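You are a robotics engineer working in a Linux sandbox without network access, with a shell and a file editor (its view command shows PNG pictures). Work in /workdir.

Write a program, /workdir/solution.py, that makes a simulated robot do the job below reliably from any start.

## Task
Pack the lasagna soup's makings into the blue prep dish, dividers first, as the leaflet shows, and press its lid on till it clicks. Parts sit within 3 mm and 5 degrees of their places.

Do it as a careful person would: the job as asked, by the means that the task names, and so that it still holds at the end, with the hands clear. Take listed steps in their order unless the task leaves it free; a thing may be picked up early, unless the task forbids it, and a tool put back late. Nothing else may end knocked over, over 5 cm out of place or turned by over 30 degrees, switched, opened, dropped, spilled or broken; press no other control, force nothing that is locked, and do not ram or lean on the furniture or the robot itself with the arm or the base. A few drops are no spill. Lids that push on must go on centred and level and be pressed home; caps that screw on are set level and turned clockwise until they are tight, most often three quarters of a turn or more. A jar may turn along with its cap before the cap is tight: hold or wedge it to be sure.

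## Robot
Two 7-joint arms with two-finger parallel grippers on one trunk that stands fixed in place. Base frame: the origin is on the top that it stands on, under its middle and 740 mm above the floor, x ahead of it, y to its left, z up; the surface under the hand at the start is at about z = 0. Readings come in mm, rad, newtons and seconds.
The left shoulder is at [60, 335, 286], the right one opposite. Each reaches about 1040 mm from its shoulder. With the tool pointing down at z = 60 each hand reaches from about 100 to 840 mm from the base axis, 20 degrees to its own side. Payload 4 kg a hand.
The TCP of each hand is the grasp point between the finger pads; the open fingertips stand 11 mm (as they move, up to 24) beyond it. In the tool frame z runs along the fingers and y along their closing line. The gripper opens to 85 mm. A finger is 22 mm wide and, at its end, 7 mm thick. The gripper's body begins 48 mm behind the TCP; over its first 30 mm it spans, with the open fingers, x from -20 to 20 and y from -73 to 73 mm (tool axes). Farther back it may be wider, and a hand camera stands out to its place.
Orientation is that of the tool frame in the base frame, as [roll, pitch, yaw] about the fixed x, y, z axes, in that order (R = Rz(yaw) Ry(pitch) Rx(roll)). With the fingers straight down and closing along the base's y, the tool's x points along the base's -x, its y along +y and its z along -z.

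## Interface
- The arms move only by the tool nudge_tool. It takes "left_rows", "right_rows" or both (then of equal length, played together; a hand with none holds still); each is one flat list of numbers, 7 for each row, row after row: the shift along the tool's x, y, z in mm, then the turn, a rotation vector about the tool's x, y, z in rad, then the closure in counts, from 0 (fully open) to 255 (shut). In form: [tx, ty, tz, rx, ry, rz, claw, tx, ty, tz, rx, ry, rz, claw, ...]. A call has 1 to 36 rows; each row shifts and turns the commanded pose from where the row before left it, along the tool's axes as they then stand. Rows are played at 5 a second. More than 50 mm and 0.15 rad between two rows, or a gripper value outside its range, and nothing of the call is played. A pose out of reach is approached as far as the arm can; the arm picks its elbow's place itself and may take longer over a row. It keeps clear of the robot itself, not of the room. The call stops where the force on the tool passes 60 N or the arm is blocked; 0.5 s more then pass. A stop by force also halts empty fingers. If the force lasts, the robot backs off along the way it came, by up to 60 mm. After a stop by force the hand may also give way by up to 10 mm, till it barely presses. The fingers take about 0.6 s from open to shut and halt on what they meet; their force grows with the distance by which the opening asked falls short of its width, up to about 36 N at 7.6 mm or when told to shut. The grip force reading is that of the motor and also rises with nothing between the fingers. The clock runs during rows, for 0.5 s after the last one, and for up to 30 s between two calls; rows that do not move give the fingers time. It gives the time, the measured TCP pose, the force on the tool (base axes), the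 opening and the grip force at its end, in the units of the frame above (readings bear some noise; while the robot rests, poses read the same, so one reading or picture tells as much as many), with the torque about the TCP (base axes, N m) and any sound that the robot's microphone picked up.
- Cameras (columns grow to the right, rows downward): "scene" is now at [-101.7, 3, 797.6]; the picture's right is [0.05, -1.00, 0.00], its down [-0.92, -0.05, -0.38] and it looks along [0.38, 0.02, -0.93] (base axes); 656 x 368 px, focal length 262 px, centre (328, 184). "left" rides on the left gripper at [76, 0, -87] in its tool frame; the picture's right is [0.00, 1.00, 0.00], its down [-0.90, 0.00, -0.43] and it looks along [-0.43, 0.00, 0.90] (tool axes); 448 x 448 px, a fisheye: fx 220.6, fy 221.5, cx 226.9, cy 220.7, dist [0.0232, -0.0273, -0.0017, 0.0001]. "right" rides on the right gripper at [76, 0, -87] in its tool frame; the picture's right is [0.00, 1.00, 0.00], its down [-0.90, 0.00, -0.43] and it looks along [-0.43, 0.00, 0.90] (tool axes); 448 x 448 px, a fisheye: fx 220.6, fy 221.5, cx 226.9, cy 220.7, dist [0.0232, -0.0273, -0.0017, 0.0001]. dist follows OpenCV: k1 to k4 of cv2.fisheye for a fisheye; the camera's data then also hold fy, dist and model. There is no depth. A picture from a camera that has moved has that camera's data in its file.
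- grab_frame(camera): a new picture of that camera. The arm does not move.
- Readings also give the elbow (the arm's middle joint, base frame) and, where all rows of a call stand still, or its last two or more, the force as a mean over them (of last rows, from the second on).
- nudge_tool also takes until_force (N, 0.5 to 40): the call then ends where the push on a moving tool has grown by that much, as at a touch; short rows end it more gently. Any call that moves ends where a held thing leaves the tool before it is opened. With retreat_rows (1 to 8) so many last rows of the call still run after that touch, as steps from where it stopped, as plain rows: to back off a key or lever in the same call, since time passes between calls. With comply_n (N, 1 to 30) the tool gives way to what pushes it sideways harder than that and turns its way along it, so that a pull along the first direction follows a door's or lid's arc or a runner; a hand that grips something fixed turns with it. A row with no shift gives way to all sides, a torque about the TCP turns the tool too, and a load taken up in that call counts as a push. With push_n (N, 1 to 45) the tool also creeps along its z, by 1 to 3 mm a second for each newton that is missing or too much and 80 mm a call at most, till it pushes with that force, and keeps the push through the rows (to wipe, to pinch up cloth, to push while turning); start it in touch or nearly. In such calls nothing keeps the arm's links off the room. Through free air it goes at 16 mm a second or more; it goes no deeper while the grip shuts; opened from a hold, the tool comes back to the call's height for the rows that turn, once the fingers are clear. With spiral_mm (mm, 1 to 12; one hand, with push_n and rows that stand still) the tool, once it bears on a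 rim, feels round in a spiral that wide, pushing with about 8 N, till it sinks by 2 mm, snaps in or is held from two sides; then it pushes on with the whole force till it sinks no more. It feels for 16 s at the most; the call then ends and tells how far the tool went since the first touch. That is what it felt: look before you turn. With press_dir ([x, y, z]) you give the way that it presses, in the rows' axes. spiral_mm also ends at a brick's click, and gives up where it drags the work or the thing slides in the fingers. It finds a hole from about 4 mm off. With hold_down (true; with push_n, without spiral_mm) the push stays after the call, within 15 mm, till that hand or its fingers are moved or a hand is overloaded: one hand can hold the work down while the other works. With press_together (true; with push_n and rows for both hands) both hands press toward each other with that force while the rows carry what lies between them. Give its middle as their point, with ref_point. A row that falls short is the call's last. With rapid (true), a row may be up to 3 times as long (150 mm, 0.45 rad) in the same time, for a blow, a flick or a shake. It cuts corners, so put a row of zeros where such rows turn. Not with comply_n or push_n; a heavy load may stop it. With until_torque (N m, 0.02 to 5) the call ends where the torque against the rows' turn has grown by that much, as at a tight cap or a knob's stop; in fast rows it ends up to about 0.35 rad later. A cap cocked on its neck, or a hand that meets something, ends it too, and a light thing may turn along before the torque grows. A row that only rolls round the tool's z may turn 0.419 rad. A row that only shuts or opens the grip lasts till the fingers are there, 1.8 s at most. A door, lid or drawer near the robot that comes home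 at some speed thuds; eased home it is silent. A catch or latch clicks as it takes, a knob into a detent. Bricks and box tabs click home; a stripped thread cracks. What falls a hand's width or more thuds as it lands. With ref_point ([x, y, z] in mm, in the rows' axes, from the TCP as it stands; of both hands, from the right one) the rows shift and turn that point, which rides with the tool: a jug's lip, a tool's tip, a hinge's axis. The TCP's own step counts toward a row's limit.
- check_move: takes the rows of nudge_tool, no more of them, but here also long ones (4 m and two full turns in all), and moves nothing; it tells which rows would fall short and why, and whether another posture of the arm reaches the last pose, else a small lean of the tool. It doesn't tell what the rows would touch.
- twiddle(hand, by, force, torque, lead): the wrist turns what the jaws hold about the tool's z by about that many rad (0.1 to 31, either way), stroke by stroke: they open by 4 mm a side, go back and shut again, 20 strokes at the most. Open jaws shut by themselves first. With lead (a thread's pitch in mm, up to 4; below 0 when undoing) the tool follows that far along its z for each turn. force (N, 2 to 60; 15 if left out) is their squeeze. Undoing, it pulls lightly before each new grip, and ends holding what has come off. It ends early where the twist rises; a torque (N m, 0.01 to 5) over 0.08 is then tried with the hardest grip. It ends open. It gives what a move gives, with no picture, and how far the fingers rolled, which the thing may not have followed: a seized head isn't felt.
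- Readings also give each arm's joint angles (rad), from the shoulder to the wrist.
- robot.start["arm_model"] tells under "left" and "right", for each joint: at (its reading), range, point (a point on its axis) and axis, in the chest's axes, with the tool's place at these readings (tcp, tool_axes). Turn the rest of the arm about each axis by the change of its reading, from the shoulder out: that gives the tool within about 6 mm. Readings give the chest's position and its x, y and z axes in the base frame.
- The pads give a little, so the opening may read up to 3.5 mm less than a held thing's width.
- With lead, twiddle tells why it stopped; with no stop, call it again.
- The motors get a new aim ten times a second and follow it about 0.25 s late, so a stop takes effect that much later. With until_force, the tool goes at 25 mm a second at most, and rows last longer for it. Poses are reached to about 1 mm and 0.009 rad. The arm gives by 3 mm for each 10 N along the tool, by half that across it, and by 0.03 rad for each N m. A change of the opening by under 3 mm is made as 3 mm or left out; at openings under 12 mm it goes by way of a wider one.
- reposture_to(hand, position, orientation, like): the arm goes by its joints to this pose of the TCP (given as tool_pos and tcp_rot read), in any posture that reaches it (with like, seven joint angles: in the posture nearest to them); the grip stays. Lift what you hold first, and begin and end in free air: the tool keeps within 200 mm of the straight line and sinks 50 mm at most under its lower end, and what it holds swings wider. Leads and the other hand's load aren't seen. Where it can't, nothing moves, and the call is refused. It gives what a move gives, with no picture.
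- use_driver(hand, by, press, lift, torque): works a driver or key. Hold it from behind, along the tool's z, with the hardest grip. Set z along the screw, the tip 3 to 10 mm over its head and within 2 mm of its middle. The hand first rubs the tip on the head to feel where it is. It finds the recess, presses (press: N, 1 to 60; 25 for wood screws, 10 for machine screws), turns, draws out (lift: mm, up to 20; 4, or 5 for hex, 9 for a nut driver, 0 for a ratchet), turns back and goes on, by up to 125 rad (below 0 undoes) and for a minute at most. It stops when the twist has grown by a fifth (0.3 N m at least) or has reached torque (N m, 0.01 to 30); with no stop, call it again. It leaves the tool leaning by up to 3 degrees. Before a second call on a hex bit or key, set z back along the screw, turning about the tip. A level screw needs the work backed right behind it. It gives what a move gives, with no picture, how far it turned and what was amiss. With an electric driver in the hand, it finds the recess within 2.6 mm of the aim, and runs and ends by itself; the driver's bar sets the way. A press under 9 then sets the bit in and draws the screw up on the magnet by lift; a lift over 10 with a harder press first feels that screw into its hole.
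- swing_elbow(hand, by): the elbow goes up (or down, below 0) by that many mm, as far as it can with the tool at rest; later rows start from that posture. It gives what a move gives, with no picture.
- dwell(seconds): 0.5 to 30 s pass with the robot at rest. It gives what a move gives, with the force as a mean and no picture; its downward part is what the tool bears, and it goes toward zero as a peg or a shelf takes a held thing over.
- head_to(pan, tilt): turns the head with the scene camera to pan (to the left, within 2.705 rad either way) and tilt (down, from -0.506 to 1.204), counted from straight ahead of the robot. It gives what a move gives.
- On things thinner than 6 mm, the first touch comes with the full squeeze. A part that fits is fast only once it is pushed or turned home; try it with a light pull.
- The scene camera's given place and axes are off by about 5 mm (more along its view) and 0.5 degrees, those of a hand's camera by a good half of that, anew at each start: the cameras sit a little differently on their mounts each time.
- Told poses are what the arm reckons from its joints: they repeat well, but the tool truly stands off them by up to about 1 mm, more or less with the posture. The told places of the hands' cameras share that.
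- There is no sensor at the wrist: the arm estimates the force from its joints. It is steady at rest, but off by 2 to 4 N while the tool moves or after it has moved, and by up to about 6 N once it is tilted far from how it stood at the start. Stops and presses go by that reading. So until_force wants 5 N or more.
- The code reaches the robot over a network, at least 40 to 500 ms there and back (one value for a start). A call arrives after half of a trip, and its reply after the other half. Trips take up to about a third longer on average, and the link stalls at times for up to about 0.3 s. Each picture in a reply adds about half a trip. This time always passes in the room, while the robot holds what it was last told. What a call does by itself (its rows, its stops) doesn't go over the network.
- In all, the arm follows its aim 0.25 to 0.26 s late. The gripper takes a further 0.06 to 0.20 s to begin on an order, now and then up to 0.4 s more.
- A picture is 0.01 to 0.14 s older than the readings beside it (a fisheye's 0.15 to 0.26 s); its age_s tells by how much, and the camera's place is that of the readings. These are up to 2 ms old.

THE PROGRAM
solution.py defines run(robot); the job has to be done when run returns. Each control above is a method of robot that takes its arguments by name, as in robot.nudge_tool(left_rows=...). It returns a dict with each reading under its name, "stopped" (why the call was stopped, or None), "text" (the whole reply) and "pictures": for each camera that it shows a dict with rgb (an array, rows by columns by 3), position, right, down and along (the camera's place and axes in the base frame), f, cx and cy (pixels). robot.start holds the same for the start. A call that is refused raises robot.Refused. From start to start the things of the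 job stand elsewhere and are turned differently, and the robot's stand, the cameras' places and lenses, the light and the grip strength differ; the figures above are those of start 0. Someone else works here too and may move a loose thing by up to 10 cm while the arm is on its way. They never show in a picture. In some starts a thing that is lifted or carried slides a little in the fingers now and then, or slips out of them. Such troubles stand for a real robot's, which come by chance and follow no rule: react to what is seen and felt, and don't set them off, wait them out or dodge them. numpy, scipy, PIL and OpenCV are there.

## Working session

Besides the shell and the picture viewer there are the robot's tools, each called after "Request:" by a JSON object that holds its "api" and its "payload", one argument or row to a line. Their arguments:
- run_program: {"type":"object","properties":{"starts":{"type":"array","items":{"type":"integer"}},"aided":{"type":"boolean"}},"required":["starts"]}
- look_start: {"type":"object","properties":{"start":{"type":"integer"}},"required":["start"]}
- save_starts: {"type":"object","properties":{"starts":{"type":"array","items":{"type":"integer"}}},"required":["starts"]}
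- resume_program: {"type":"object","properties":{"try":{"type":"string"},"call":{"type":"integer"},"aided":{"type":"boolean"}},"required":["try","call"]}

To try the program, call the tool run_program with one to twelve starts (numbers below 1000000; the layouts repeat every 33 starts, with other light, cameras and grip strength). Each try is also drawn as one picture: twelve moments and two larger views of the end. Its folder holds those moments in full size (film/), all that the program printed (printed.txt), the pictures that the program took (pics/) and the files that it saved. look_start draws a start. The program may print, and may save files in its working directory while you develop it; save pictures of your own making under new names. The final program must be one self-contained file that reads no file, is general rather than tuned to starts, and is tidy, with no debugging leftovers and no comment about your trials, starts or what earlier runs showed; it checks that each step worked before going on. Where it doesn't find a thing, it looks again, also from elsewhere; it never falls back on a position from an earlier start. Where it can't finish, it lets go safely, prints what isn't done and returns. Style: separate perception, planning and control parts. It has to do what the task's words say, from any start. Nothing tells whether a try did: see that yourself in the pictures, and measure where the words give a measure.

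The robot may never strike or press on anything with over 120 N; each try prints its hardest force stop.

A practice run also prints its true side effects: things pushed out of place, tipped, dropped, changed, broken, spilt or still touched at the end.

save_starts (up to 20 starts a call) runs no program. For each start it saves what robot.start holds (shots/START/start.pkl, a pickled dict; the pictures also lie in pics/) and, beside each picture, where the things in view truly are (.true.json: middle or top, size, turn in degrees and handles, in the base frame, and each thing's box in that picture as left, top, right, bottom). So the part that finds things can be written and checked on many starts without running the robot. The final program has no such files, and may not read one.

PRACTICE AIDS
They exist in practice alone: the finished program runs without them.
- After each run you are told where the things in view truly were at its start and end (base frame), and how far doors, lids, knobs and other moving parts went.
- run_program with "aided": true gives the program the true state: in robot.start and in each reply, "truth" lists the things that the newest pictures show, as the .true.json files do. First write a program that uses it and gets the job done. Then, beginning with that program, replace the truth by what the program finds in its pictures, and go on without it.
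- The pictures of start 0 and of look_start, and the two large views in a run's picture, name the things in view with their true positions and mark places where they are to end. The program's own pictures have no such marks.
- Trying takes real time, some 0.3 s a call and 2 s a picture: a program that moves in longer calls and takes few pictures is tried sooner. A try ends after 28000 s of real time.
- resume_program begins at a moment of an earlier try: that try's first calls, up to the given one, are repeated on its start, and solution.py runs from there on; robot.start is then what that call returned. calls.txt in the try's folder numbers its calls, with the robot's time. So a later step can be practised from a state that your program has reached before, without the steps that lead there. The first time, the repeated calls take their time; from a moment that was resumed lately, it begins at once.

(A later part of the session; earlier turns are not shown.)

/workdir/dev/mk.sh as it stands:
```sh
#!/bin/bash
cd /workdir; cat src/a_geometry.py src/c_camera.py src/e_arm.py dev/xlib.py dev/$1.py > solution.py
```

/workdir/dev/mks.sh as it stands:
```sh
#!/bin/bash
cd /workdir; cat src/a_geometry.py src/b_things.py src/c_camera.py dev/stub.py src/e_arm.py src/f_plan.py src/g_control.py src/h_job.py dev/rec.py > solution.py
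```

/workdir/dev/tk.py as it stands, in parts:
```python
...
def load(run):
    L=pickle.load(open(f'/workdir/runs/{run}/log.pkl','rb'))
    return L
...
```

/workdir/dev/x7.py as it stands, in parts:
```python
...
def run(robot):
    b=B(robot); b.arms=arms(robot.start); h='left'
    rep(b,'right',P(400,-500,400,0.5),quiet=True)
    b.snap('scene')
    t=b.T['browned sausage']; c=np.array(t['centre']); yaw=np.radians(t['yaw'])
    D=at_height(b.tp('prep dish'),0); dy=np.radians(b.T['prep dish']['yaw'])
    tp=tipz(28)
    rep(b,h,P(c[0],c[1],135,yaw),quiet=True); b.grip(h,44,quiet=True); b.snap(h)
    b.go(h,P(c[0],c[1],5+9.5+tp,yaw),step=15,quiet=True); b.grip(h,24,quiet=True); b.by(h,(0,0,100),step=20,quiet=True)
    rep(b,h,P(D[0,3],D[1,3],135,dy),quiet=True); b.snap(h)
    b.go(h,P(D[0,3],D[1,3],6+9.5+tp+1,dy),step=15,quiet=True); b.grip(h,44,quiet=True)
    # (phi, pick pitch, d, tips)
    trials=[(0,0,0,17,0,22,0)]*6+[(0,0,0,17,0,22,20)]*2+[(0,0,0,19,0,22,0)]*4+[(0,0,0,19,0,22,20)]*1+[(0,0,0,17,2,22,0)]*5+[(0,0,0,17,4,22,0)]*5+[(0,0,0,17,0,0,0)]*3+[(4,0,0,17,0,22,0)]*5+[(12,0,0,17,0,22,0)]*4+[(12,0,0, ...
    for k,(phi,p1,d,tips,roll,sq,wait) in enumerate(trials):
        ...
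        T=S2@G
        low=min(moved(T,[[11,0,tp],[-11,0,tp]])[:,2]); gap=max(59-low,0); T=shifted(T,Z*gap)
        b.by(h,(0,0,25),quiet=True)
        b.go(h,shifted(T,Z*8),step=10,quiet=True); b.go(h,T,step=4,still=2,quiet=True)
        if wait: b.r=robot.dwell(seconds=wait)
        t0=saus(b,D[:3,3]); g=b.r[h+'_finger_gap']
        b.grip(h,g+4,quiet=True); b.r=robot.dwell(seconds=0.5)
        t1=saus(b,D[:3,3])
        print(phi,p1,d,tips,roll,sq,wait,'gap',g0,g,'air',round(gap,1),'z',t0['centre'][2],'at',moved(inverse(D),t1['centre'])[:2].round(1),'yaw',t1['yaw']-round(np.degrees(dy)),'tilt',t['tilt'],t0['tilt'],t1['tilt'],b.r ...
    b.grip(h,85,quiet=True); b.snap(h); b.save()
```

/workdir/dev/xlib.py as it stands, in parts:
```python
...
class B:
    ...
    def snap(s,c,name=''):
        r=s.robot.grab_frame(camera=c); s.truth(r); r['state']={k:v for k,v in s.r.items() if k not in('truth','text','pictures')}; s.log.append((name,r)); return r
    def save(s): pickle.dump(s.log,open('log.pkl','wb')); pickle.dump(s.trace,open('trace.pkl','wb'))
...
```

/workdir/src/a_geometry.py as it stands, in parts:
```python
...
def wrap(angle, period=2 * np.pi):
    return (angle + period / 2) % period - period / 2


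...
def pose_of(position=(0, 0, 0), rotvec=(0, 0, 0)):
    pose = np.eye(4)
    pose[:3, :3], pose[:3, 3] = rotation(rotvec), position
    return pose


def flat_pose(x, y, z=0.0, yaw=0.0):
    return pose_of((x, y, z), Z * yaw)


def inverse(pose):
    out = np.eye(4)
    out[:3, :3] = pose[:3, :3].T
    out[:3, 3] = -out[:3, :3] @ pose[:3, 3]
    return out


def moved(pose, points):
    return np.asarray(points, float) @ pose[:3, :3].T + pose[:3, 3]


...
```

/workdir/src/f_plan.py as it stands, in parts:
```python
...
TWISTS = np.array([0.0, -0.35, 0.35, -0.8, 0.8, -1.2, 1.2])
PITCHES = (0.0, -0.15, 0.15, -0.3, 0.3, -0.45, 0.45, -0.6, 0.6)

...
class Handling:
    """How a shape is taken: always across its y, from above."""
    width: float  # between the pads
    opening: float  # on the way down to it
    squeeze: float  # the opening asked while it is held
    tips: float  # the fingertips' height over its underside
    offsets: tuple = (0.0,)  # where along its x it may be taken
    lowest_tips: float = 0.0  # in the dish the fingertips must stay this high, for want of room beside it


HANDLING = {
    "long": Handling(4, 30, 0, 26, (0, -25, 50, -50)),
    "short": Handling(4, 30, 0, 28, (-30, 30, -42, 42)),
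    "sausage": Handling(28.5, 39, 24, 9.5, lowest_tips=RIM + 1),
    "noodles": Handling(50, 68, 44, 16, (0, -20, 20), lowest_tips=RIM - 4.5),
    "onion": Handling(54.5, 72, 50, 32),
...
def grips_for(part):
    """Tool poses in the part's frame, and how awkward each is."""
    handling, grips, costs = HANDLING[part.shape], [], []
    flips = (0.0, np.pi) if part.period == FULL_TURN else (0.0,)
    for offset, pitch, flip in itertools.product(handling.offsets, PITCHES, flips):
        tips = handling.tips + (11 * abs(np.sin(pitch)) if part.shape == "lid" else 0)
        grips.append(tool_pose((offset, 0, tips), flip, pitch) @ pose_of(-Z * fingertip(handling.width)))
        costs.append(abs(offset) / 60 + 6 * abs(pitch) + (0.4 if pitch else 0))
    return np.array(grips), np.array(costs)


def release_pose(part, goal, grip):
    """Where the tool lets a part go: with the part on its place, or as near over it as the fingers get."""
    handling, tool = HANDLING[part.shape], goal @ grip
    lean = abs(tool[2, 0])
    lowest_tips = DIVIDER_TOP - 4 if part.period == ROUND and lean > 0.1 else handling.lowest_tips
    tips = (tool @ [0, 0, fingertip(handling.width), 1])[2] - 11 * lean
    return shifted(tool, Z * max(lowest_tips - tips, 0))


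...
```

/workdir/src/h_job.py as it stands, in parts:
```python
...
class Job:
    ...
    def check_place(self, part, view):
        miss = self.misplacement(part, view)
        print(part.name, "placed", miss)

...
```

Request:
{"api": "run_program", "payload": {
  "starts": [0],
  "aided": true
}}

```text
start 0: the program ran to its end; ended at 765 s after 449 calls; force stops 0; side effects: none; picture: runs/021_start0/film.png
truly, at the start (base frame, mm): prep dish middle [432.0, -75.0, 29.0], turned -76.0 degrees; long divider middle [186.0, -227.0, 30.0], turned -100.0 degrees; short divider middle [138.0, -219.0, 30.0], turned -100.0 degrees; browned sausage middle [441.0, 355.0, 19.0], turned -52.0 degrees; browned sausage middle [482.0, 384.0, 19.0], turned -57.0 degrees; lasagna noodle bundle middle [269.0, 196.0, 13.0], turned -39.0 degrees; onion tub middle [205.0, 11.0, 21.0], turned 68.0 degrees; spinach tub middle [500.0, 192.0, 21.0], turned 180.0 degrees; dish lid middle [501.0, -392.0, 17.0], turned -34.0 degrees; leaflet middle [700.0, 17.0, 133.0], turned -94.0 degrees; oblong plate middle [461.0, 370.0, 6.0], turned -55.0 degrees; divider holder middle [162.0, -223.0, 10.0], turned -100.0 degrees
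truly, at the end (base frame, mm): prep dish middle [432.0, -75.0, 29.0], turned -76.0 degrees; long divider middle [186.0, -227.0, 30.0], turned -100.0 degrees; short divider middle [138.0, -219.0, 30.0], turned -100.0 degrees; browned sausage middle [433.0, -77.0, 20.0], turned -77.0 degrees; lasagna noodle bundle middle [269.0, 196.0, 13.0], turned -39.0 degrees; onion tub middle [205.0, 11.0, 21.0], turned 68.0 degrees; spinach tub middle [500.0, 192.0, 21.0], turned 180.0 degrees; dish lid middle [501.0, -392.0, 17.0], turned -34.0 degrees; leaflet middle [700.0, 17.0, 133.0], turned -94.0 degrees; divider holder middle [162.0, -223.0, 10.0], turned -100.0 degrees
ap 22.4 22.4 air 36.0 z 56.0 at [0.2 1. ] yaw 0.0 tilt 180 179 180 
4 0 0 17 0 22 0 gap 23.6 23.6 air 34.0 z 56.0 at [ 1.  -0.2] yaw 0.0 tilt 180 176 180 
4 0 0 17 0 22 0 gap 23.6 23.6 air 34.0 z 56.0 at [ 1.  -0.2] yaw 0.0 tilt 180 176 180 
4 0 0 17 0 22 0 gap 23.2 23.2 air 34.0 z 57.0 at [1.2 0.7] yaw 0.0 tilt 180 176 180 
4 0 0 17 0 22 0 gap 23.6 23.6 air 34.0 z 57.0 at [ 1.  -0.2] yaw 0.0 tilt 180 176 180 
4 0 0 17 0 22 0 gap 23.2 23.2 air 34.0 z 56.0 at [ 1.9 -0.5] yaw 0.0 tilt 180 176 180 
12 0 0 17 0 22 0 gap 23.2 23.2 air 30.0 z 58.0 at [4.1 0. ] yaw 1.0 tilt 180 168 180 
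12 0 0 17 0 22 0 gap 23.6 23.6 air 30.0 z 59.0 at [4.1 0. ] yaw 0.0 tilt 180 168 180 
12 0 0 17 0 22 0 gap 23.6 23.6 air 30.0 z 58.0 at [4.1 0. ] yaw 0.0 tilt 180 168 180 
12 0 0 17 0 22 0 gap 23.6 23.2 air 30.0 z 58.0 at [4.1 0. ] yaw 0.0 tilt 180 168 180 
12 0 0 17 4 22 0 gap 23.6 23.2 air 30.0 z 57.0 at [4.4 1. ] yaw -1.0 tilt 180 167 180 
12 0 0 17 4 22 0 gap 23.6 23.6 air 30.0 z 58.0 at [2.2 0.5] yaw -1.0 tilt 180 168 180 
12 0 0 17 4 22 0 gap 23.6 22.4 air 30.0 z 20.0 at [10.7  1.5] yaw -2.0 tilt 180 180 180 
12 0 0 17 4 22 0 gap 23.6 23.6 air 30.0 z 58.0 at [4.1 0. ] yaw -1.0 tilt 180 167 180 
38 19 30 8 4 24 0 gap 26.4 26.4 air 4.0 z 48.0 at [7.3 0.2] yaw 0.0 tilt 180 142 180 
38 19 30 8 4 24 0 gap 26.4 26.4 air 4.0 z 49.0 at [3.4 1.2] yaw 0.0 tilt 180 142 180 
38 19 30 8 4 24 0 gap 26.4 26.0 air 4.0 z 48.0 at [5.3 0.7] yaw 1.0 tilt 180 142 180 
38 19 30 8 4 24 0 gap 26.4 26.4 air 4.0 z 48.0 at [5.3 0.7] yaw 1.0 tilt 180 142 180 
38 19 30 8 4 24 0 gap 26.4 26.4 air 4.0 z 47.0 at [5.3 0.7] yaw 0.0 tilt 180 142 180 
12 6 30 8 4 24 0 gap 26.0 26.0 air 31.4 z 59.0 at [6.3 0.5] yaw 0.0 tilt 180 167 180 
12 6 30 8 4 24 0 gap 26.0 26.0 air 31.4 z 59.0 at [6.3 0.5] yaw 0.0 tilt 180 168 180 
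12 6 30 8 4 24 0 gap 26.4 26.4 air 31.4 z 59.0 at [ 6.1 -0.5] yaw 0.0 tilt 180 168 180 
12 6 30 8 4 24 0 gap 26.4 26.4 air 31.4 z 59.0 at [7.3 0.2] yaw -1.0 tilt 180 167 180 
12 6 30 8 4 24 0 gap 26.4 26.4 air 31.4 z 59.0 at [ 5.1 -0.2] yaw -2.0 tilt 180 167 180 
12 12 0 8 0 24 0 gap 26.0 26.0 air 36.5 z 64.0 at [ 3.9 -1. ] yaw 0.0 tilt 180 168 180 
12 12 0 8 0 24 0 gap 26.4 26.4 air 36.5 z 64.0 at [ 1.9 -0.5] yaw 1.0 tilt 180 168 180 
12 12 0 8 0 24 0 gap 26.0 26.0 air 36.5 z 65.0 at [ 2.7 -1.7] yaw 1.0 tilt 180 168 180 
12 12 0 8 0 24 0 gap 26.0 26.0 air 36.5 z 64.0 at [ 1.9 -0.5] yaw 1.0 tilt 180 168 180 
12 12 0 8 0 24 0 gap 26.4 26.4 air 36.5 z 64.0 at [2.2 0.5] yaw -1.0 tilt 180 168 180
```

```bash
cd /workdir && head -22 runs/021_start0/printed.txt
```

```text
0 0 0 17 0 22 0 gap 24.9 24.9 air 36.0 z 55.0 at [-0.2 -1. ] yaw 0.0 tilt 0 0 0 
0 0 0 17 0 22 0 gap 24.9 24.9 air 36.0 z 55.0 at [-0.2 -1. ] yaw 0.0 tilt 0 0 0 
0 0 0 17 0 22 0 gap 24.9 24.9 air 36.0 z 55.0 at [-1.2 -0.7] yaw 0.0 tilt 0 0 0 
0 0 0 17 0 22 0 gap 24.3 24.9 air 36.0 z 56.0 at [0. 0.] yaw 0.0 tilt 0 1 0 
0 0 0 17 0 22 0 gap 24.9 24.9 air 36.0 z 56.0 at [-0.2 -1. ] yaw 0.0 tilt 0 0 0 
0 0 0 17 0 22 0 gap 24.9 24.9 air 36.0 z 56.0 at [0. 0.] yaw 0.0 tilt 0 1 0 
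0 0 0 17 0 22 20 gap 24.9 24.9 air 36.0 z 56.0 at [0. 0.] yaw 0.0 tilt 0 0 0 
0 0 0 17 0 22 20 gap 24.9 24.9 air 36.0 z 56.0 at [0. 0.] yaw 0.0 tilt 0 0 0 
0 0 0 19 0 22 0 gap 23.6 23.6 air 34.0 z 54.0 at [0. 0.] yaw 0.0 tilt 0 1 0 
0 0 0 19 0 22 0 gap 23.6 23.6 air 34.0 z 54.0 at [ 1.  -0.2] yaw 0.0 tilt 0 0 0 
0 0 0 19 0 22 0 gap 23.6 23.6 air 34.0 z 53.0 at [0. 0.] yaw 0.0 tilt 0 0 0 
0 0 0 19 0 22 0 gap 23.6 23.6 air 34.0 z 53.0 at [-1.2 -0.7] yaw 0.0 tilt 0 0 0 
0 0 0 19 0 22 20 gap 23.6 23.6 air 34.0 z 54.0 at [0. 0.] yaw 0.0 tilt 0 1 0 
0 0 0 17 2 22 0 gap 24.3 24.3 air 36.0 z 55.0 at [0.2 9.2] yaw 0.0 tilt 0 2 36 
0 0 0 17 2 22 0 gap 24.9 24.9 air 36.0 z 56.0 at [1.2 0.7] yaw 0.0 tilt 36 34 36 
0 0 0 17 2 22 0 gap 24.3 24.3 air 36.0 z 55.0 at [-1.   0.2] yaw 0.0 tilt 36 34 36 
0 0 0 17 2 22 0 gap 24.3 24.3 air 36.0 z 55.0 at [0.2 1. ] yaw 0.0 tilt 36 34 36 
0 0 0 17 2 22 0 gap 24.9 24.9 air 36.0 z 56.0 at [0.2 1. ] yaw 0.0 tilt 36 34 36 
0 0 0 17 4 22 0 gap 24.9 24.9 air 36.0 z 56.0 at [0.2 1. ] yaw 0.0 tilt 36 32 36 
0 0 0 17 4 22 0 gap 24.9 24.9 air 36.0 z 56.0 at [-0.7  1.2] yaw 0.0 tilt 36 32 36 
0 0 0 17 4 22 0 gap 24.9 24.9 air 36.0 z 56.0 at [0.2 1. ] yaw 0.0 tilt 36 32 36 
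0 0 0 17 4 22 0 gap 24.9 24.9 air 36.0 z 56.0 at [ 0.9 36.9] yaw 0.0 tilt 36 33 180 
```

```bash
cd /workdir && python3 - <<'E'
import re
s=open('dev/x7.py').read()
s=re.sub(r"    trials=.*\n","    rng=np.random.default_rng(int(robot.start['pictures']['scene']['rgb'].sum())%1000)\n    trials=[(phi,p1,0,round(rng.uniform(6,11),1),round(rng.uniform(-2,2),1),24.5,0) for _ in range(10) for phi,p1 in ((12,0),(12,12),(8,4),(18,9),(12,-10))]; out=[]\n",s)
s=s.replace("        print(phi,p1","        out.append((phi,p1,tips,roll,g,air(gap),*moved(inverse(D),t1['centre'])[:2]-moved(inverse(D),S2[:3,3]+14*S2[:3,2])[:2],t1['yaw']-round(np.degrees(dy)),t1['tilt']-t['tilt'],t0['centre'][2]))\n        if 0: print(phi,p1").replace("air(gap)","gap")
s=s.replace("b.snap(h); b.save()","np.save('out.npy',np.array(out))")
open('dev/x8.py','w').write(s)
E
dev/mk.sh x8
```

```text
(no output)
```

Request:
{"api": "run_program", "payload": {
  "starts": [33,66,99,132],
  "aided": true
}}

```text
start 33: the program ran to its end; ended at 601 s after 413 calls; force stops 0; side effects: none; picture: runs/022_start33/film.png
truly, at the start (base frame, mm): prep dish middle [432.0, -75.0, 29.0], turned -76.0 degrees; long divider middle [186.0, -227.0, 30.0], turned -100.0 degrees; short divider middle [138.0, -219.0, 30.0], turned -100.0 degrees; browned sausage middle [441.0, 355.0, 19.0], turned -52.0 degrees; browned sausage middle [482.0, 384.0, 19.0], turned -57.0 degrees; lasagna noodle bundle middle [269.0, 196.0, 13.0], turned -39.0 degrees; onion tub middle [205.0, 11.0, 21.0], turned 68.0 degrees; spinach tub middle [500.0, 192.0, 21.0], turned 180.0 degrees; dish lid middle [501.0, -393.0, 17.0], turned -34.0 degrees; leaflet middle [700.0, 16.0, 133.0], turned -94.0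 degrees; divider holder middle [162.0, -223.0, 10.0], turned -100.0 degrees; oblong plate middle [461.0, 370.0, 6.0], turned -55.0 degrees
truly, at the end (base frame, mm): prep dish middle [432.0, -75.0, 29.0], turned -76.0 degrees; long divider middle [186.0, -227.0, 30.0], turned -100.0 degrees; short divider middle [138.0, -219.0, 30.0], turned -100.0 degrees; browned sausage middle [433.0, -78.0, 20.0], turned -79.0 degrees; browned sausage middle [482.0, 384.0, 19.0], turned -57.0 degrees; lasagna noodle bundle middle [269.0, 196.0, 13.0], turned -39.0 degrees; onion tub middle [205.0, 11.0, 21.0], turned 68.0 degrees; spinach tub middle [500.0, 192.0, 21.0], turned 180.0 degrees; dish lid middle [501.0, -393.0, 17.0], turned -34.0 degrees; leaflet middle [700.0, 16.0, 133.0], turned -94.0 degrees; divider holder middle [162.0, -223.0, 10.0], turned -100.0 degrees; oblong plate middle [461.0, 370.0, 6.0], turned -55.0 degrees

start 66: the program ran to its end; ended at 635 s after 413 calls; force stops 0; side effects: none; picture: runs/022_start66/film.png
truly, at the start (base frame, mm): prep dish middle [432.0, -75.0, 29.0], turned -76.0 degrees; long divider middle [186.0, -227.0, 30.0], turned -100.0 degrees; short divider middle [138.0, -219.0, 30.0], turned -100.0 degrees; browned sausage middle [441.0, 355.0, 19.0], turned -52.0 degrees; browned sausage middle [482.0, 384.0, 19.0], turned -57.0 degrees; lasagna noodle bundle middle [269.0, 196.0, 13.0], turned -39.0 degrees; onion tub middle [205.0, 11.0, 21.0], turned 68.0 degrees; spinach tub middle [500.0, 192.0, 21.0], turned 180.0 degrees; dish lid middle [501.0, -392.0, 17.0], turned -34.0 degrees; leaflet middle [700.0, 17.0, 133.0], turned -94.0 degrees; oblong plate middle [461.0, 370.0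, 6.0], turned -55.0 degrees; divider holder middle [162.0, -223.0, 10.0], turned -100.0 degrees
truly, at the end (base frame, mm): prep dish middle [432.0, -75.0, 29.0], turned -76.0 degrees; long divider middle [186.0, -227.0, 30.0], turned -100.0 degrees; short divider middle [138.0, -219.0, 30.0], turned -100.0 degrees; browned sausage middle [434.0, -79.0, 20.0], turned -75.0 degrees; browned sausage middle [482.0, 384.0, 19.0], turned -57.0 degrees; lasagna noodle bundle middle [269.0, 196.0, 13.0], turned -39.0 degrees; onion tub middle [205.0, 11.0, 21.0], turned 68.0 degrees; spinach tub middle [500.0, 192.0, 21.0], turned 180.0 degrees; dish lid middle [501.0, -392.0, 17.0], turned -34.0 degrees; leaflet middle [700.0, 17.0, 133.0], turned -94.0 degrees; divider holder middle [162.0, -223.0, 10.0], turned -100.0 degrees; oblong plate middle [461.0, 370.0, 6.0], turned -55.0 degrees

start 99: the program ran to its end; ended at 704 s after 413 calls; force stops 0; side effects: none; picture: runs/022_start99/film.png
truly, at the start (base frame, mm): prep dish middle [432.0, -75.0, 29.0], turned -76.0 degrees; long divider middle [186.0, -227.0, 30.0], turned -100.0 degrees; short divider middle [138.0, -219.0, 30.0], turned -100.0 degrees; browned sausage middle [441.0, 355.0, 19.0], turned -52.0 degrees; browned sausage middle [482.0, 384.0, 19.0], turned -57.0 degrees; lasagna noodle bundle middle [269.0, 196.0, 13.0], turned -39.0 degrees; onion tub middle [205.0, 11.0, 21.0], turned 68.0 degrees; spinach tub middle [500.0, 192.0, 21.0], turned 180.0 degrees; dish lid middle [501.0, -392.0, 17.0], turned -34.0 degrees; leaflet middle [700.0, 17.0, 133.0], turned -94.0 degrees; oblong plate middle [461.0, 370.0, 6.0], turned -55.0 degrees; divider holder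 middle [162.0, -223.0, 10.0], turned -100.0 degrees
truly, at the end (base frame, mm): prep dish middle [432.0, -75.0, 29.0], turned -76.0 degrees; long divider middle [186.0, -227.0, 30.0], turned -100.0 degrees; short divider middle [138.0, -219.0, 30.0], turned -100.0 degrees; browned sausage middle [413.0, -83.0, 20.0], turned -75.0 degrees; browned sausage middle [482.0, 384.0, 19.0], turned -57.0 degrees; lasagna noodle bundle middle [269.0, 196.0, 13.0], turned -39.0 degrees; onion tub middle [205.0, 11.0, 21.0], turned 68.0 degrees; spinach tub middle [500.0, 192.0, 21.0], turned 180.0 degrees; dish lid middle [501.0, -392.0, 17.0], turned -34.0 degrees; leaflet middle [700.0, 17.0, 133.0], turned -94.0 degrees; divider holder middle [162.0, -223.0, 10.0], turned -100.0 degrees; oblong plate middle [461.0, 370.0, 6.0], turned -55.0 degrees

start 132: the program ran to its end; ended at 591 s after 413 calls; force stops 0; side effects: none; picture: runs/022_start132/film.png
truly, at the start (base frame, mm): prep dish middle [432.0, -75.0, 29.0], turned -76.0 degrees; long divider middle [186.0, -227.0, 30.0], turned -100.0 degrees; short divider middle [138.0, -219.0, 30.0], turned -100.0 degrees; browned sausage middle [441.0, 355.0, 19.0], turned -52.0 degrees; browned sausage middle [482.0, 384.0, 19.0], turned -57.0 degrees; lasagna noodle bundle middle [269.0, 196.0, 13.0], turned -39.0 degrees; onion tub middle [205.0, 11.0, 21.0], turned 68.0 degrees; spinach tub middle [500.0, 192.0, 21.0], turned 180.0 degrees; dish lid middle [501.0, -392.0, 17.0], turned -34.0 degrees; divider holder middle [162.0, -223.0, 10.0], turned -100.0 degrees; leaflet middle [700.0, 17.0, 133.0], turned -94.0 degrees; oblong plate middle [461.0, 370.0, 6.0], turned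 -55.0 degrees
truly, at the end (base frame, mm): prep dish middle [432.0, -75.0, 29.0], turned -76.0 degrees; long divider middle [186.0, -227.0, 30.0], turned -100.0 degrees; short divider middle [138.0, -219.0, 30.0], turned -100.0 degrees; browned sausage middle [434.0, -78.0, 20.0], turned -76.0 degrees; browned sausage middle [482.0, 384.0, 19.0], turned -57.0 degrees; lasagna noodle bundle middle [269.0, 196.0, 13.0], turned -39.0 degrees; onion tub middle [205.0, 11.0, 21.0], turned 68.0 degrees; spinach tub middle [500.0, 192.0, 21.0], turned 180.0 degrees; dish lid middle [501.0, -392.0, 17.0], turned -34.0 degrees; leaflet middle [700.0, 17.0, 133.0], turned -94.0 degrees; divider holder middle [162.0, -223.0, 10.0], turned -100.0 degrees; oblong plate middle [461.0, 370.0, 6.0], turned -55.0 degrees
```

```bash
cd /workdir; python3 - <<'E'
import numpy as np,glob
np.set_printoptions(precision=1,suppress=True,linewidth=170)
A=[np.load(f) for f in sorted(glob.glob('runs/022_*/out.npy'))]
for k in ((12,0),(12,12),(8,4),(18,9),(12,-10)):
    print(k)
    for a in A:
        b=a[(a[:,0]==k[0])&(a[:,1]==k[1])]; ok=(abs(b[:,7])<4)&(abs(b[:,9])<5)
        print('   fails',(~ok).sum(),'x',b[ok,6].mean().round(1),b[ok,6].std().round(1),'y',b[ok,7].mean().round(1),b[ok,7].std().round(1),'yaw',b[ok,8].std().round(1),'gap',b[:,4].mean().round(1),b[~ok][:,[2,3,7,9,10]].tolist() if (~ok).any() and 0 else np.round(b[~ok][:,[2,3,7,10]]).tolist())
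E
```

```text
(12, 0)
   fails 1 x 4.6 1.0 y 0.6 0.7 yaw 1.8 gap 27.6 [[10.0, -1.0, -4.0, 65.0]]
   fails 1 x 3.9 0.8 y 0.1 1.1 yaw 1.2 gap 27.6 [[7.0, 0.0, -18.0, 68.0]]
   fails 1 x 4.1 0.8 y 0.4 0.9 yaw 1.6 gap 28.0 [[10.0, 0.0, -10.0, 66.0]]
   fails 2 x 4.5 0.6 y -0.8 1.4 yaw 2.0 gap 27.5 [[10.0, -1.0, 19.0, 65.0], [7.0, 2.0, -18.0, 68.0]]
(12, 12)
   fails 6 x 1.1 1.3 y 0.7 0.6 yaw 0.0 gap 27.8 [[9.0, 1.0, 28.0, 63.0], [11.0, 1.0, 30.0, 62.0], [9.0, 2.0, 13.0, 64.0], [8.0, 1.0, -13.0, 65.0], [9.0, -1.0, -2.0, 65.0], [8.0, -2.0, -22.0, 64.0]]
   fails 4 x 3.6 0.9 y -0.2 0.5 yaw 0.8 gap 27.6 [[9.0, 0.0, 28.0, 64.0], [10.0, -0.0, 0.0, 62.0], [10.0, -1.0, -2.0, 62.0], [6.0, 0.0, -27.0, 67.0]]
   fails 4 x 2.5 1.3 y 0.4 0.5 yaw 0.9 gap 28.0 [[9.0, 2.0, 1.0, 64.0], [11.0, 0.0, 4.0, 62.0], [10.0, -1.0, -0.0, 63.0], [10.0, -0.0, 4.0, 63.0]]
   fails 5 x 2.8 1.2 y -0.7 1.0 yaw 1.6 gap 27.5 [[10.0, 1.0, -0.0, 63.0], [10.0, 0.0, 0.0, 63.0], [10.0, 1.0, -0.0, 63.0], [8.0, 1.0, -10.0, 65.0], [7.0, 0.0, -20.0, 65.0]]
(8, 4)
   fails 3 x 1.6 1.2 y 0.7 0.7 yaw 1.4 gap 27.6 [[8.0, 2.0, 19.0, 66.0], [9.0, 1.0, 14.0, 64.0], [10.0, -2.0, -14.0, 63.0]]
   fails 4 x 1.4 0.6 y -0.8 1.5 yaw 1.1 gap 27.6 [[11.0, -1.0, 13.0, 63.0], [11.0, -1.0, 13.0, 62.0], [8.0, -0.0, -20.0, 65.0], [11.0, -1.0, 20.0, 63.0]]
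   fails 5 x 2.1 0.9 y 1.0 1.0 yaw 0.7 gap 28.0 [[11.0, -1.0, 1.0, 63.0], [9.0, 2.0, -18.0, 64.0], [9.0, 1.0, -18.0, 64.0], [10.0, 2.0, 29.0, 63.0], [10.0, 1.0, 1.0, 63.0]]
   fails 2 x 1.8 1.3 y -1.1 1.1 yaw 1.0 gap 27.5 [[9.0, -2.0, 18.0, 64.0], [10.0, 1.0, -0.0, 62.0]]
(18, 9)
   fails 4 x 3.9 1.1 y 0.9 0.5 yaw 1.7 gap 27.5 [[9.0, 0.0, -5.0, 65.0], [8.0, -0.0, 4.0, 66.0], [11.0, 2.0, -1.0, 64.0], [10.0, -1.0, 1.0, 65.0]]
   fails 0 x 4.9 1.1 y -0.1 0.6 yaw 1.4 gap 27.6 []
   fails 5 x 4.8 0.8 y -0.1 1.4 yaw 1.2 gap 28.0 [[10.0, -1.0, -1.0, 65.0], [10.0, 0.0, -1.0, 64.0], [10.0, -0.0, -0.0, 64.0], [10.0, 0.0, 3.0, 65.0], [10.0, 2.0, 14.0, 64.0]]
   fails 2 x 4.0 1.1 y -0.6 0.9 yaw 1.2 gap 27.5 [[10.0, 0.0, 19.0, 64.0], [10.0, 0.0, 15.0, 64.0]]
(12, -10)
   fails 3 x 4.7 0.7 y 0.5 0.7 yaw 1.2 gap 27.7 [[9.0, -1.0, -14.0, 69.0], [9.0, 1.0, 21.0, 67.0], [9.0, 1.0, 0.0, 68.0]]
   fails 1 x 4.6 0.5 y 0.2 1.2 yaw 1.4 gap 27.6 [[9.0, -0.0, 13.0, 68.0]]
   fails 3 x 4.7 1.3 y 0.7 0.8 yaw 1.4 gap 28.0 [[9.0, 2.0, 14.0, 68.0], [9.0, 1.0, -1.0, 68.0], [9.0, 0.0, -12.0, 68.0]]
   fails 2 x 4.6 0.6 y -0.9 0.9 yaw 1.2 gap 27.5 [[8.0, 0.0, 22.0, 67.0], [8.0, 2.0, -20.0, 68.0]]
```

```bash
cd /workdir && python3 - <<'E'
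import re
s=open('dev/x8.py').read()
s=re.sub(r"    trials=.*\n","    trials=[(phi,p1,d,round(rng.uniform(*tr),1),round(rng.uniform(-1.5,1.5),1),sq,0) for _ in range(10) for phi,p1,d,tr,sq in ((0,0,0,(15.5,19),22),(5,0,0,(15.5,19),22),(10,0,0,(15.5,19),22),(40,20,30,(7,10),24.5),(16,8,30,(7,10),24.5))]; out=[]\n",s)
s=s.replace("dy=np.radians(b.T['prep dish']['yaw'])","dy=wrap(np.radians(b.T['prep dish']['yaw']),np.pi); D=flat_pose(D[0,3],D[1,3],0,dy)")
s=s.replace("t1['yaw']-round(np.degrees(dy))","wrap(t1['yaw']-round(np.degrees(dy)),180)")
open('dev/x9.py','w').write(s)
E
dev/mk.sh x9; cat > dev/dropstat.py <<'E'
import numpy as np,glob,sys
np.set_printoptions(precision=1,suppress=True,linewidth=170)
A=[np.load(f) for f in sorted(glob.glob(f'runs/{sys.argv[1]}_*/out.npy'))]
for k in dict.fromkeys(map(tuple,A[0][:,:2])):
    print(k[0],k[1])
    for a in A:
        b=a[(a[:,0]==k[0])&(a[:,1]==k[1])]; ok=(abs(b[:,7])<4)&(abs(b[:,9])<5)&(b[:,10]>30)
        print('   fails',(~ok).sum(),'x',b[ok,6].mean().round(1),b[ok,6].std().round(1),'y',b[ok,7].mean().round(1),b[ok,7].std().round(1),'yaw',b[ok,8].std().round(1),'gap',b[:,4].mean().round(1),np.round(b[~ok][:,[2,3,7,9,10]]).tolist())
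E
```

```text
(no output)
```

Request:
{"api": "run_program", "payload": {
  "starts": [8,66,99],
  "aided": true
}}

```text
start 8: the program ran to its end; ended at 645 s after 413 calls; force stops 0; side effects: none; picture: runs/023_start8/film.png
truly, at the start (base frame, mm): prep dish middle [334.0, -17.0, 29.0], turned 108.0 degrees; long divider middle [196.0, -303.0, 30.0], turned -80.0 degrees; short divider middle [149.0, -312.0, 30.0], turned -80.0 degrees; browned sausage middle [439.0, 292.0, 19.0], turned -103.0 degrees; browned sausage middle [487.0, 278.0, 19.0], turned -108.0 degrees; lasagna noodle bundle middle [180.0, 289.0, 13.0], turned 115.0 degrees; onion tub middle [154.0, 85.0, 21.0], turned -17.0 degrees; spinach tub middle [285.0, 206.0, 21.0], turned -144.0 degrees; dish lid middle [418.0, -444.0, 17.0], turned -175.0 degrees; leaflet middle [615.0, -83.0, 133.0], turned -83.0 degrees; oblong plate middle [463.0, 285.0, 6.0], turned -106.0 degrees; divider holder middle [172.0, -307.0, 10.0], turned -80.0 degrees
truly, at the end (base frame, mm): prep dish middle [334.0, -17.0, 29.0], turned 108.0 degrees; long divider middle [196.0, -303.0, 30.0], turned -80.0 degrees; short divider middle [149.0, -312.0, 30.0], turned -80.0 degrees; browned sausage middle [338.0, -24.0, 20.0], turned -71.0 degrees; browned sausage middle [487.0, 278.0, 19.0], turned -108.0 degrees; lasagna noodle bundle middle [180.0, 289.0, 13.0], turned 115.0 degrees; onion tub middle [154.0, 85.0, 21.0], turned -17.0 degrees; spinach tub middle [285.0, 206.0, 21.0], turned -144.0 degrees; dish lid middle [418.0, -444.0, 17.0], turned -175.0 degrees; leaflet middle [615.0, -83.0, 133.0], turned -83.0 degrees; divider holder middle [172.0, -307.0,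 10.0], turned -80.0 degrees; oblong plate middle [463.0, 285.0, 6.0], turned -106.0 degrees

start 66: the program ran to its end; ended at 636 s after 413 calls; force stops 0; side effects: none; picture: runs/023_start66/film.png
truly, at the start (base frame, mm): prep dish middle [432.0, -75.0, 29.0], turned -76.0 degrees; long divider middle [186.0, -227.0, 30.0], turned -100.0 degrees; short divider middle [138.0, -219.0, 30.0], turned -100.0 degrees; browned sausage middle [441.0, 355.0, 19.0], turned -52.0 degrees; browned sausage middle [482.0, 384.0, 19.0], turned -57.0 degrees; lasagna noodle bundle middle [269.0, 196.0, 13.0], turned -39.0 degrees; onion tub middle [205.0, 11.0, 21.0], turned 68.0 degrees; spinach tub middle [500.0, 192.0, 21.0], turned 180.0 degrees; dish lid middle [501.0, -392.0, 17.0], turned -34.0 degrees; leaflet middle [700.0, 17.0, 133.0], turned -94.0 degrees; oblong plate middle [461.0, 370.0, 6.0], turned -55.0 degrees; divider holder middle [162.0, -223.0, 10.0], turned -100.0 degrees
truly, at the end (base frame, mm): prep dish middle [432.0, -75.0, 29.0], turned -76.0 degrees; long divider middle [186.0, -227.0, 30.0], turned -100.0 degrees; short divider middle [138.0, -219.0, 30.0], turned -100.0 degrees; browned sausage middle [433.0, -81.0, 20.0], turned -75.0 degrees; lasagna noodle bundle middle [269.0, 196.0, 13.0], turned -39.0 degrees; onion tub middle [205.0, 11.0, 21.0], turned 68.0 degrees; spinach tub middle [500.0, 192.0, 21.0], turned 180.0 degrees; dish lid middle [501.0, -392.0, 17.0], turned -34.0 degrees; leaflet middle [700.0, 17.0, 133.0], turned -94.0 degrees; divider holder middle [162.0, -223.0, 10.0], turned -100.0 degrees

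start 99: the program ran to its end; ended at 705 s after 413 calls; force stops 0; side effects: none; picture: runs/023_start99/film.png
truly, at the start (base frame, mm): prep dish middle [432.0, -75.0, 29.0], turned -76.0 degrees; long divider middle [186.0, -227.0, 30.0], turned -100.0 degrees; short divider middle [138.0, -219.0, 30.0], turned -100.0 degrees; browned sausage middle [441.0, 355.0, 19.0], turned -52.0 degrees; browned sausage middle [482.0, 384.0, 19.0], turned -57.0 degrees; lasagna noodle bundle middle [269.0, 196.0, 13.0], turned -39.0 degrees; onion tub middle [205.0, 11.0, 21.0], turned 68.0 degrees; spinach tub middle [500.0, 192.0, 21.0], turned 180.0 degrees; dish lid middle [501.0, -392.0, 17.0], turned -34.0 degrees; leaflet middle [700.0, 17.0, 133.0], turned -94.0 degrees; oblong plate middle [461.0, 370.0, 6.0], turned -55.0 degrees; divider holder middle [162.0, -223.0, 10.0], turned -100.0 degrees
truly, at the end (base frame, mm): prep dish middle [432.0, -75.0, 29.0], turned -76.0 degrees; long divider middle [186.0, -227.0, 30.0], turned -100.0 degrees; short divider middle [138.0, -219.0, 30.0], turned -100.0 degrees; browned sausage middle [432.0, -83.0, 20.0], turned -75.0 degrees; lasagna noodle bundle middle [269.0, 196.0, 13.0], turned -39.0 degrees; onion tub middle [205.0, 11.0, 21.0], turned 68.0 degrees; spinach tub middle [500.0, 192.0, 21.0], turned 180.0 degrees; dish lid middle [501.0, -392.0, 17.0], turned -34.0 degrees; leaflet middle [700.0, 17.0, 133.0], turned -94.0 degrees; divider holder middle [162.0, -223.0, 10.0], turned -100.0 degrees
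```

```bash
cd /workdir; python3 dev/dropstat.py 023
```

```text
0.0 0.0
   fails 0 x 0.1 0.6 y -0.7 0.5 yaw 0.0 gap 24.4 []
   fails 0 x 0.6 0.4 y 0.9 0.5 yaw 0.0 gap 24.8 []
   fails 0 x 0.2 0.6 y -0.1 0.3 yaw 0.0 gap 24.4 []
5.0 0.0
   fails 0 x 1.7 0.4 y -0.5 0.7 yaw 0.0 gap 24.5 []
   fails 0 x 1.9 0.5 y 1.0 0.5 yaw 0.3 gap 24.7 []
   fails 0 x 1.6 0.8 y 0.3 0.5 yaw 0.5 gap 24.2 []
10.0 0.0
   fails 0 x 3.6 0.5 y -0.2 0.6 yaw 0.4 gap 24.2 []
   fails 0 x 3.2 0.6 y 0.7 0.4 yaw 0.7 gap 24.7 []
   fails 0 x 3.6 0.5 y -0.1 0.5 yaw 0.3 gap 24.2 []
40.0 20.0
   fails 0 x 12.7 2.0 y -0.3 0.9 yaw 0.7 gap 28.0 []
   fails 0 x 12.6 1.6 y 0.7 1.0 yaw 0.7 gap 27.8 []
   fails 0 x 13.7 2.7 y -0.1 0.5 yaw 0.6 gap 27.5 []
16.0 8.0
   fails 3 x 8.8 0.9 y 0.6 0.9 yaw 0.9 gap 28.1 [[9.0, 1.0, -10.0, 36.0, 57.0], [9.0, 0.0, 10.0, -36.0, 57.0], [10.0, 1.0, 19.0, 108.0, 56.0]]
   fails 0 x 9.5 1.0 y -0.1 1.1 yaw 0.8 gap 27.6 []
   fails 0 x 9.5 0.6 y -0.8 1.0 yaw 1.1 gap 27.5 []
```

```bash
cd /workdir && cat dev/plantest.py dev/lay.py dev/pre.py; time python3 dev/plantest.py $(seq 0 32) 2>&1 | cut -c1-200 | tail -80
```

```text
import sys,pickle,time; sys.path.insert(0,'/workdir/dev')
for f in ('a_geometry','b_things','c_camera','e_arm','f_plan'): exec(open(f'/workdir/src/{f}.py').read())
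from lay import truth
np.set_printoptions(precision=2,suppress=True,linewidth=170)
NAMES={'prep dish':'prep dish','leaflet':'leaflet','long divider':'long divider','short divider':'short divider','first sausage':'browned sausage','second sausage':'browned sausage2','noodle bundle':'lasagna noodle bundle','onion tub':'onion tub','spinach tub':'spinach tub','lid':'dish lid'}
for s in map(int,sys.argv[1:]):
    d=pickle.load(open(f'/workdir/shots/{s}/start.pkl','rb')); T=truth(s); kit=Kit()
    for t in kit.things:
        if NAMES[t.name] in T: u=T[NAMES[t.name]]; t.pose=flat_pose(*u['centre'][:2],t.rest,np.radians(u['yaw']))
    chest=pose_of(d['chest position'],rotvec_of(np.array(d['chest axes']).T)); arms={h:Arm(d['arm_model'][h],chest) for h in HANDS}
    Q={h:np.array(d[h+'_joint angles']) for h in HANDS}; pl=Planner(arms,kit,Q.get); line=f'{s}:'; t0=time.time(); trav=0
    def go(h,q,balls,ign=()):
        global trav
        r=next(pl.routes(h,q,balls,ign),None)
        if r is None: Q[h]=q; return '!NOROUTE'
        trav+=np.abs(np.diff([Q[h]]+r,axis=0)).max(1).sum(); Q[h]=q; return '' if len(r)==1 else f'+{len(r)-1}'
    for p in kit.parts+[kit.lid]:
        if p.pose is None: line+=' ?'; continue
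        plan=next(pl.plans(p),None)
        if plan is None: line+=f' {p.shape}:NONE'; continue
        h=plan.hand; a=go(other(h),pl.parked(other(h)),hand_balls(85))+go(h,plan.over_source,hand_balls(85))
        a+='/'+go(h,plan.over_place,np.vstack([hand_balls(40),load_balls(p,plan.grip)]),[p])
        pit=np.arcsin(plan.grip[2,0])
        line+=f' {p.shape[:3]}:{h[0]}'+(f',p{pit:.2f}' if abs(pit)>.01 else '')+(f',o{(plan.grip@[0,0,fingertip(HANDLING[p.shape].width),1])[0]:.0f}' if len(HANDLING[p.shape].offsets)>1 else '')+(f',t{plan.over_source[2]:.1f}/{plan.over_place[2]:.1f}' if abs(plan.over_source[2])+abs(plan.over_place[2])>.1 else '')+(a if a!='/' else '')
        p.pose=kit.dish.pose@plan.place; p.packed=True
    print(line,f'| {time.time()-t0:.0f}s {trav:.0f}rad')
import json,glob,pickle
def truth(s):
    T={}
    for f in sorted(glob.glob(f'/workdir/shots/{s}/pics/*.true.json'),key=lambda f:'scene' not in f):
        for t in json.load(open(f))['things']:
            n=t['name']
            if n=='browned sausage':
                if n in T and T[n]['centre']!=t['centre']: n+='2'
            T.setdefault(n,t)
    return T
if __name__=='__main__':
  for s in range(33):
    T=truth(s)
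    print(s,' '.join(f"{k}({T[n]['centre'][0]:.0f},{T[n]['centre'][1]:.0f},{T[n]['yaw']:.0f})" if n in T else k+'?' for k,n in (('D','prep dish'),('H','long divider'),('h','short divider'),('P','oblong plate'),('N','lasagna noodle bundle'),('O','onion tub'),('S','spinach tub'),('L','dish lid'),('F','leaflet'))))
import pickle
def A(): return arms(pickle.load(open('/workdir/shots/17/start.pkl','rb')))
0: lon:l,o0+1/ sho:l,o42 sau:l sau:l noo:r,o0+1+1/ oni:r spi:r lid:r | 3s 18rad
1: lon:l,o0 sho:l,o-30 sau:l sau:l noo:r,o0+1+1/ oni:r spi:r lid:r | 3s 22rad
2: lon:l,o0+1/ sho:l,o-30 sau:l sau:l noo:l,p-0.30,o0 oni:l spi:l lid:r+1+1/+1 | 3s 20rad
3: lon:l,o0 sho:l,o30 sau:l sau:l noo:r,o0+1+1/ oni:r,p-0.30 spi:r lid:r/+1 | 3s 20rad
4: lon:l,o0 sho:l,o-30 sau:l sau:l noo:l,p-0.45,o-20 oni:r+1+1/ spi:r lid:r | 3s 27rad
5: lon:l,o0+1/ sho:l,o42 sau:l sau:l noo:r,o0+1+1/ oni:r spi:r lid:r | 3s 18rad
6: lon:l,o0 sho:l,o-30 sau:l sau:l noo:r,o0+1+1/ oni:l+1+1/ spi:l lid:r+1+1/ | 3s 26rad
7: lon:l,o0 sho:l,o30 sau:l sau:l noo:l,o0 oni:r+1+1/ spi:r lid:r | 3s 18rad
8: lon:l,o-25+1/ sho:l,p0.60,o42,t-0.4/0.0/+1 sau:l sau:l noo:r,o-20+1+1/ oni:r spi:r lid:r/+1 | 3s 28rad
9: lon:l,o0 sho:l,o30 sau:l sau:l noo:l,o-20 oni:r+1+1/ spi:r lid:r | 3s 24rad
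10: lon:r,o0+1/ sho:r,o30 sau:l,p0.30+1+1/ sau:l,p0.30 noo:l,o20 oni:l spi:l lid:l | 3s 18rad
11: lon:l,o0+1/ sho:l,o-42/+1 sau:l sau:l noo:r,p-0.15,o-20+1+1/ oni:r spi:r lid:r | 3s 28rad
12: lon:l,o0 sho:l,o30/+1 sau:l sau:l noo:l,p-0.60,o0 oni:l spi:r+1+1/ lid:r/+1 | 3s 27rad
13: lon:l,o0 sho:l,o42 sau:l sau:l noo:r,o0+1+1/ oni:r spi:r lid:r | 3s 18rad
14: lon:l,o0 sho:l,o-30 sau:l sau:l noo:l,p-0.45,o-20 oni:l spi:r+1+1/ lid:r+1/+1 | 3s 22rad
15: lon:l,o0 sho:l,o30 sau:l sau:l noo:r,p0.45,o0+1+1/ oni:r spi:r lid:r | 3s 18rad
16: lon:l,o0 sho:l,o-30 sau:l sau:l noo:r,o20,t-0.4/0.0+1+2/+1 oni:r spi:r lid:l+1+1/ | 3s 24rad
17: lon:l,o0+1/ sho:l,o-30 sau:l sau:l noo:l,o20 oni:r+1+1/ spi:r,p-0.30 lid:r+1/+1 | 3s 18rad
18: lon:l,o0 sho:l,o30,t0.4/0.0 sau:l sau:l noo:r,o0+1+1/ oni:r spi:r lid:r/+1 | 3s 21rad
19: lon:l,o-50 sho:l,p0.45,o42/+1 sau:l sau:l noo:l,o0 oni:l spi:l lid:r+1+1/ | 3s 19rad
20: lon:l,o0+1/ sho:l,o-30 sau:l sau:l noo:r,o0+1+1/ oni:r,t0.0/0.4 spi:l+1+1/ lid:r+1+1/+1 | 3s 23rad
21: lon:r,o0 sho:r,o-30 sau:l+1+1/ sau:l noo:r,o20+1+1/ oni:r spi:r lid:r/+1 | 3s 24rad
22: lon:l,o0+1/ sho:l,o30 sau:l sau:l noo:l,p0.15,o0 oni:r+1+1/ spi:r,p-0.15 lid:r | 3s 20rad
23: lon:l,o0+1/ sho:l,o30 sau:l sau:l noo:r,p0.30,o20+1+1/ oni:r spi:r lid:r/+1 | 3s 22rad
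24: lon:l,o0+1/ sho:l,o30 sau:l sau:l noo:l,o0 oni:r+1+1/ spi:l+1+1/ lid:r+1+1/+1 | 3s 26rad
25: lon:l,p0.15,o-50 sho:l,o42 sau:l sau:l noo:r,o0+1+1/ oni:l+1+1/ spi:l lid:r+1+1/ | 3s 19rad
26: lon:l,o0+1/ sho:l,o30 sau:l sau:l noo:l,p-0.45,o-20 oni:r+1+1/ spi:r lid:r/+1 | 3s 19rad
27: lon:l,o0 sho:l,o30 sau:l sau:l noo:l,o0 oni:r+1+1/ spi:r,p-0.30 lid:r | 3s 22rad
28: lon:l,o0,t0.0/-0.4 sho:l,o42 sau:r,p0.30+1+1/ sau:r,p0.45/+1 noo:r,p0.30,o0 oni:r spi:r lid:r | 3s 26rad
29: lon:l,o0,t0.0/-0.4 sho:l,o-30 sau:l sau:l noo:r,o0+1+1/ oni:r spi:r lid:r | 3s 21rad
30: lon:l,o0+1+1/ sho:l,o-30 sau:l,t0.0/-0.4 sau:l,t0.0/-0.4 noo:r,o0+1+1/ oni:r spi:r lid:r | 2s 19rad
31: lon:l,o-25,t0.0/-0.4 sho:l,o42 sau:l/+1 sau:l+1/+1 noo:r,o-20+1+1/ oni:r spi:r lid:r+1/+1 | 2s 21rad
32: lon:l,o-25+1/ sho:l,o30 sau:l sau:l noo:r,o0+1+1/ oni:r,p-0.15 spi:r lid:r | 3s 20rad
real	1m33.987s
user	1m51.635s
sys	0m0.332s
```

```bash
cd /workdir && python3 - <<'E'
s=open('src/f_plan.py').read()
s=s.replace('''    lowest_tips: float = 0.0  # in the dish the fingertips must stay this high, for want of room beside it
''','''    lowest_tips: float = 0.0  # in the dish the fingertips must stay this high, for want of room beside it
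    pitches: tuple = PITCHES  # how far the tool may lean along it
    slope: float = 0.0  # it is let go with one end lower by this angle
''')
s=s.replace('''"sausage": Handling(28.5, 39, 24, 9.5, lowest_tips=RIM + 1),''','''"sausage": Handling(25, 39, 21, 17.3, lowest_tips=RIM + 1, pitches=(0.0,), slope=0.1),''')
s=s.replace("itertools.product(handling.offsets, PITCHES, flips)","itertools.product(handling.offsets, handling.pitches, flips)")
s=s.replace('''    handling, tool = HANDLING[part.shape], goal @ grip
    lean''','''    handling = HANDLING[part.shape]
    tool = goal @ pose_of(-X * SLOPE_DRIFT * handling.slope, -Y * handling.slope) @ grip
    lean''')
s=s.replace('''PITCHES = (''','''SLOPE_DRIFT = 6.5  # per rad of slope, how far the underside of a thing moves on as it comes to lie flat
PITCHES = (''')
open('src/f_plan.py','w').write(s)
E
python3 -c "
import numpy as np
print(np.degrees(.1)*.35, 14*np.sin(.1))"
```

```text
2.0053522829578814 1.397667833055594
```

```bash
cd /workdir && sed -i 's/SLOPE_DRIFT = 6.5/SLOPE_DRIFT = 6.0/' src/f_plan.py && sed -i 's/print(part.name, "placed", miss)/print(part.name, "placed", miss and np.round(miss, 2))/' src/h_job.py && dev/mks.sh
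```

```text
(no output)
```

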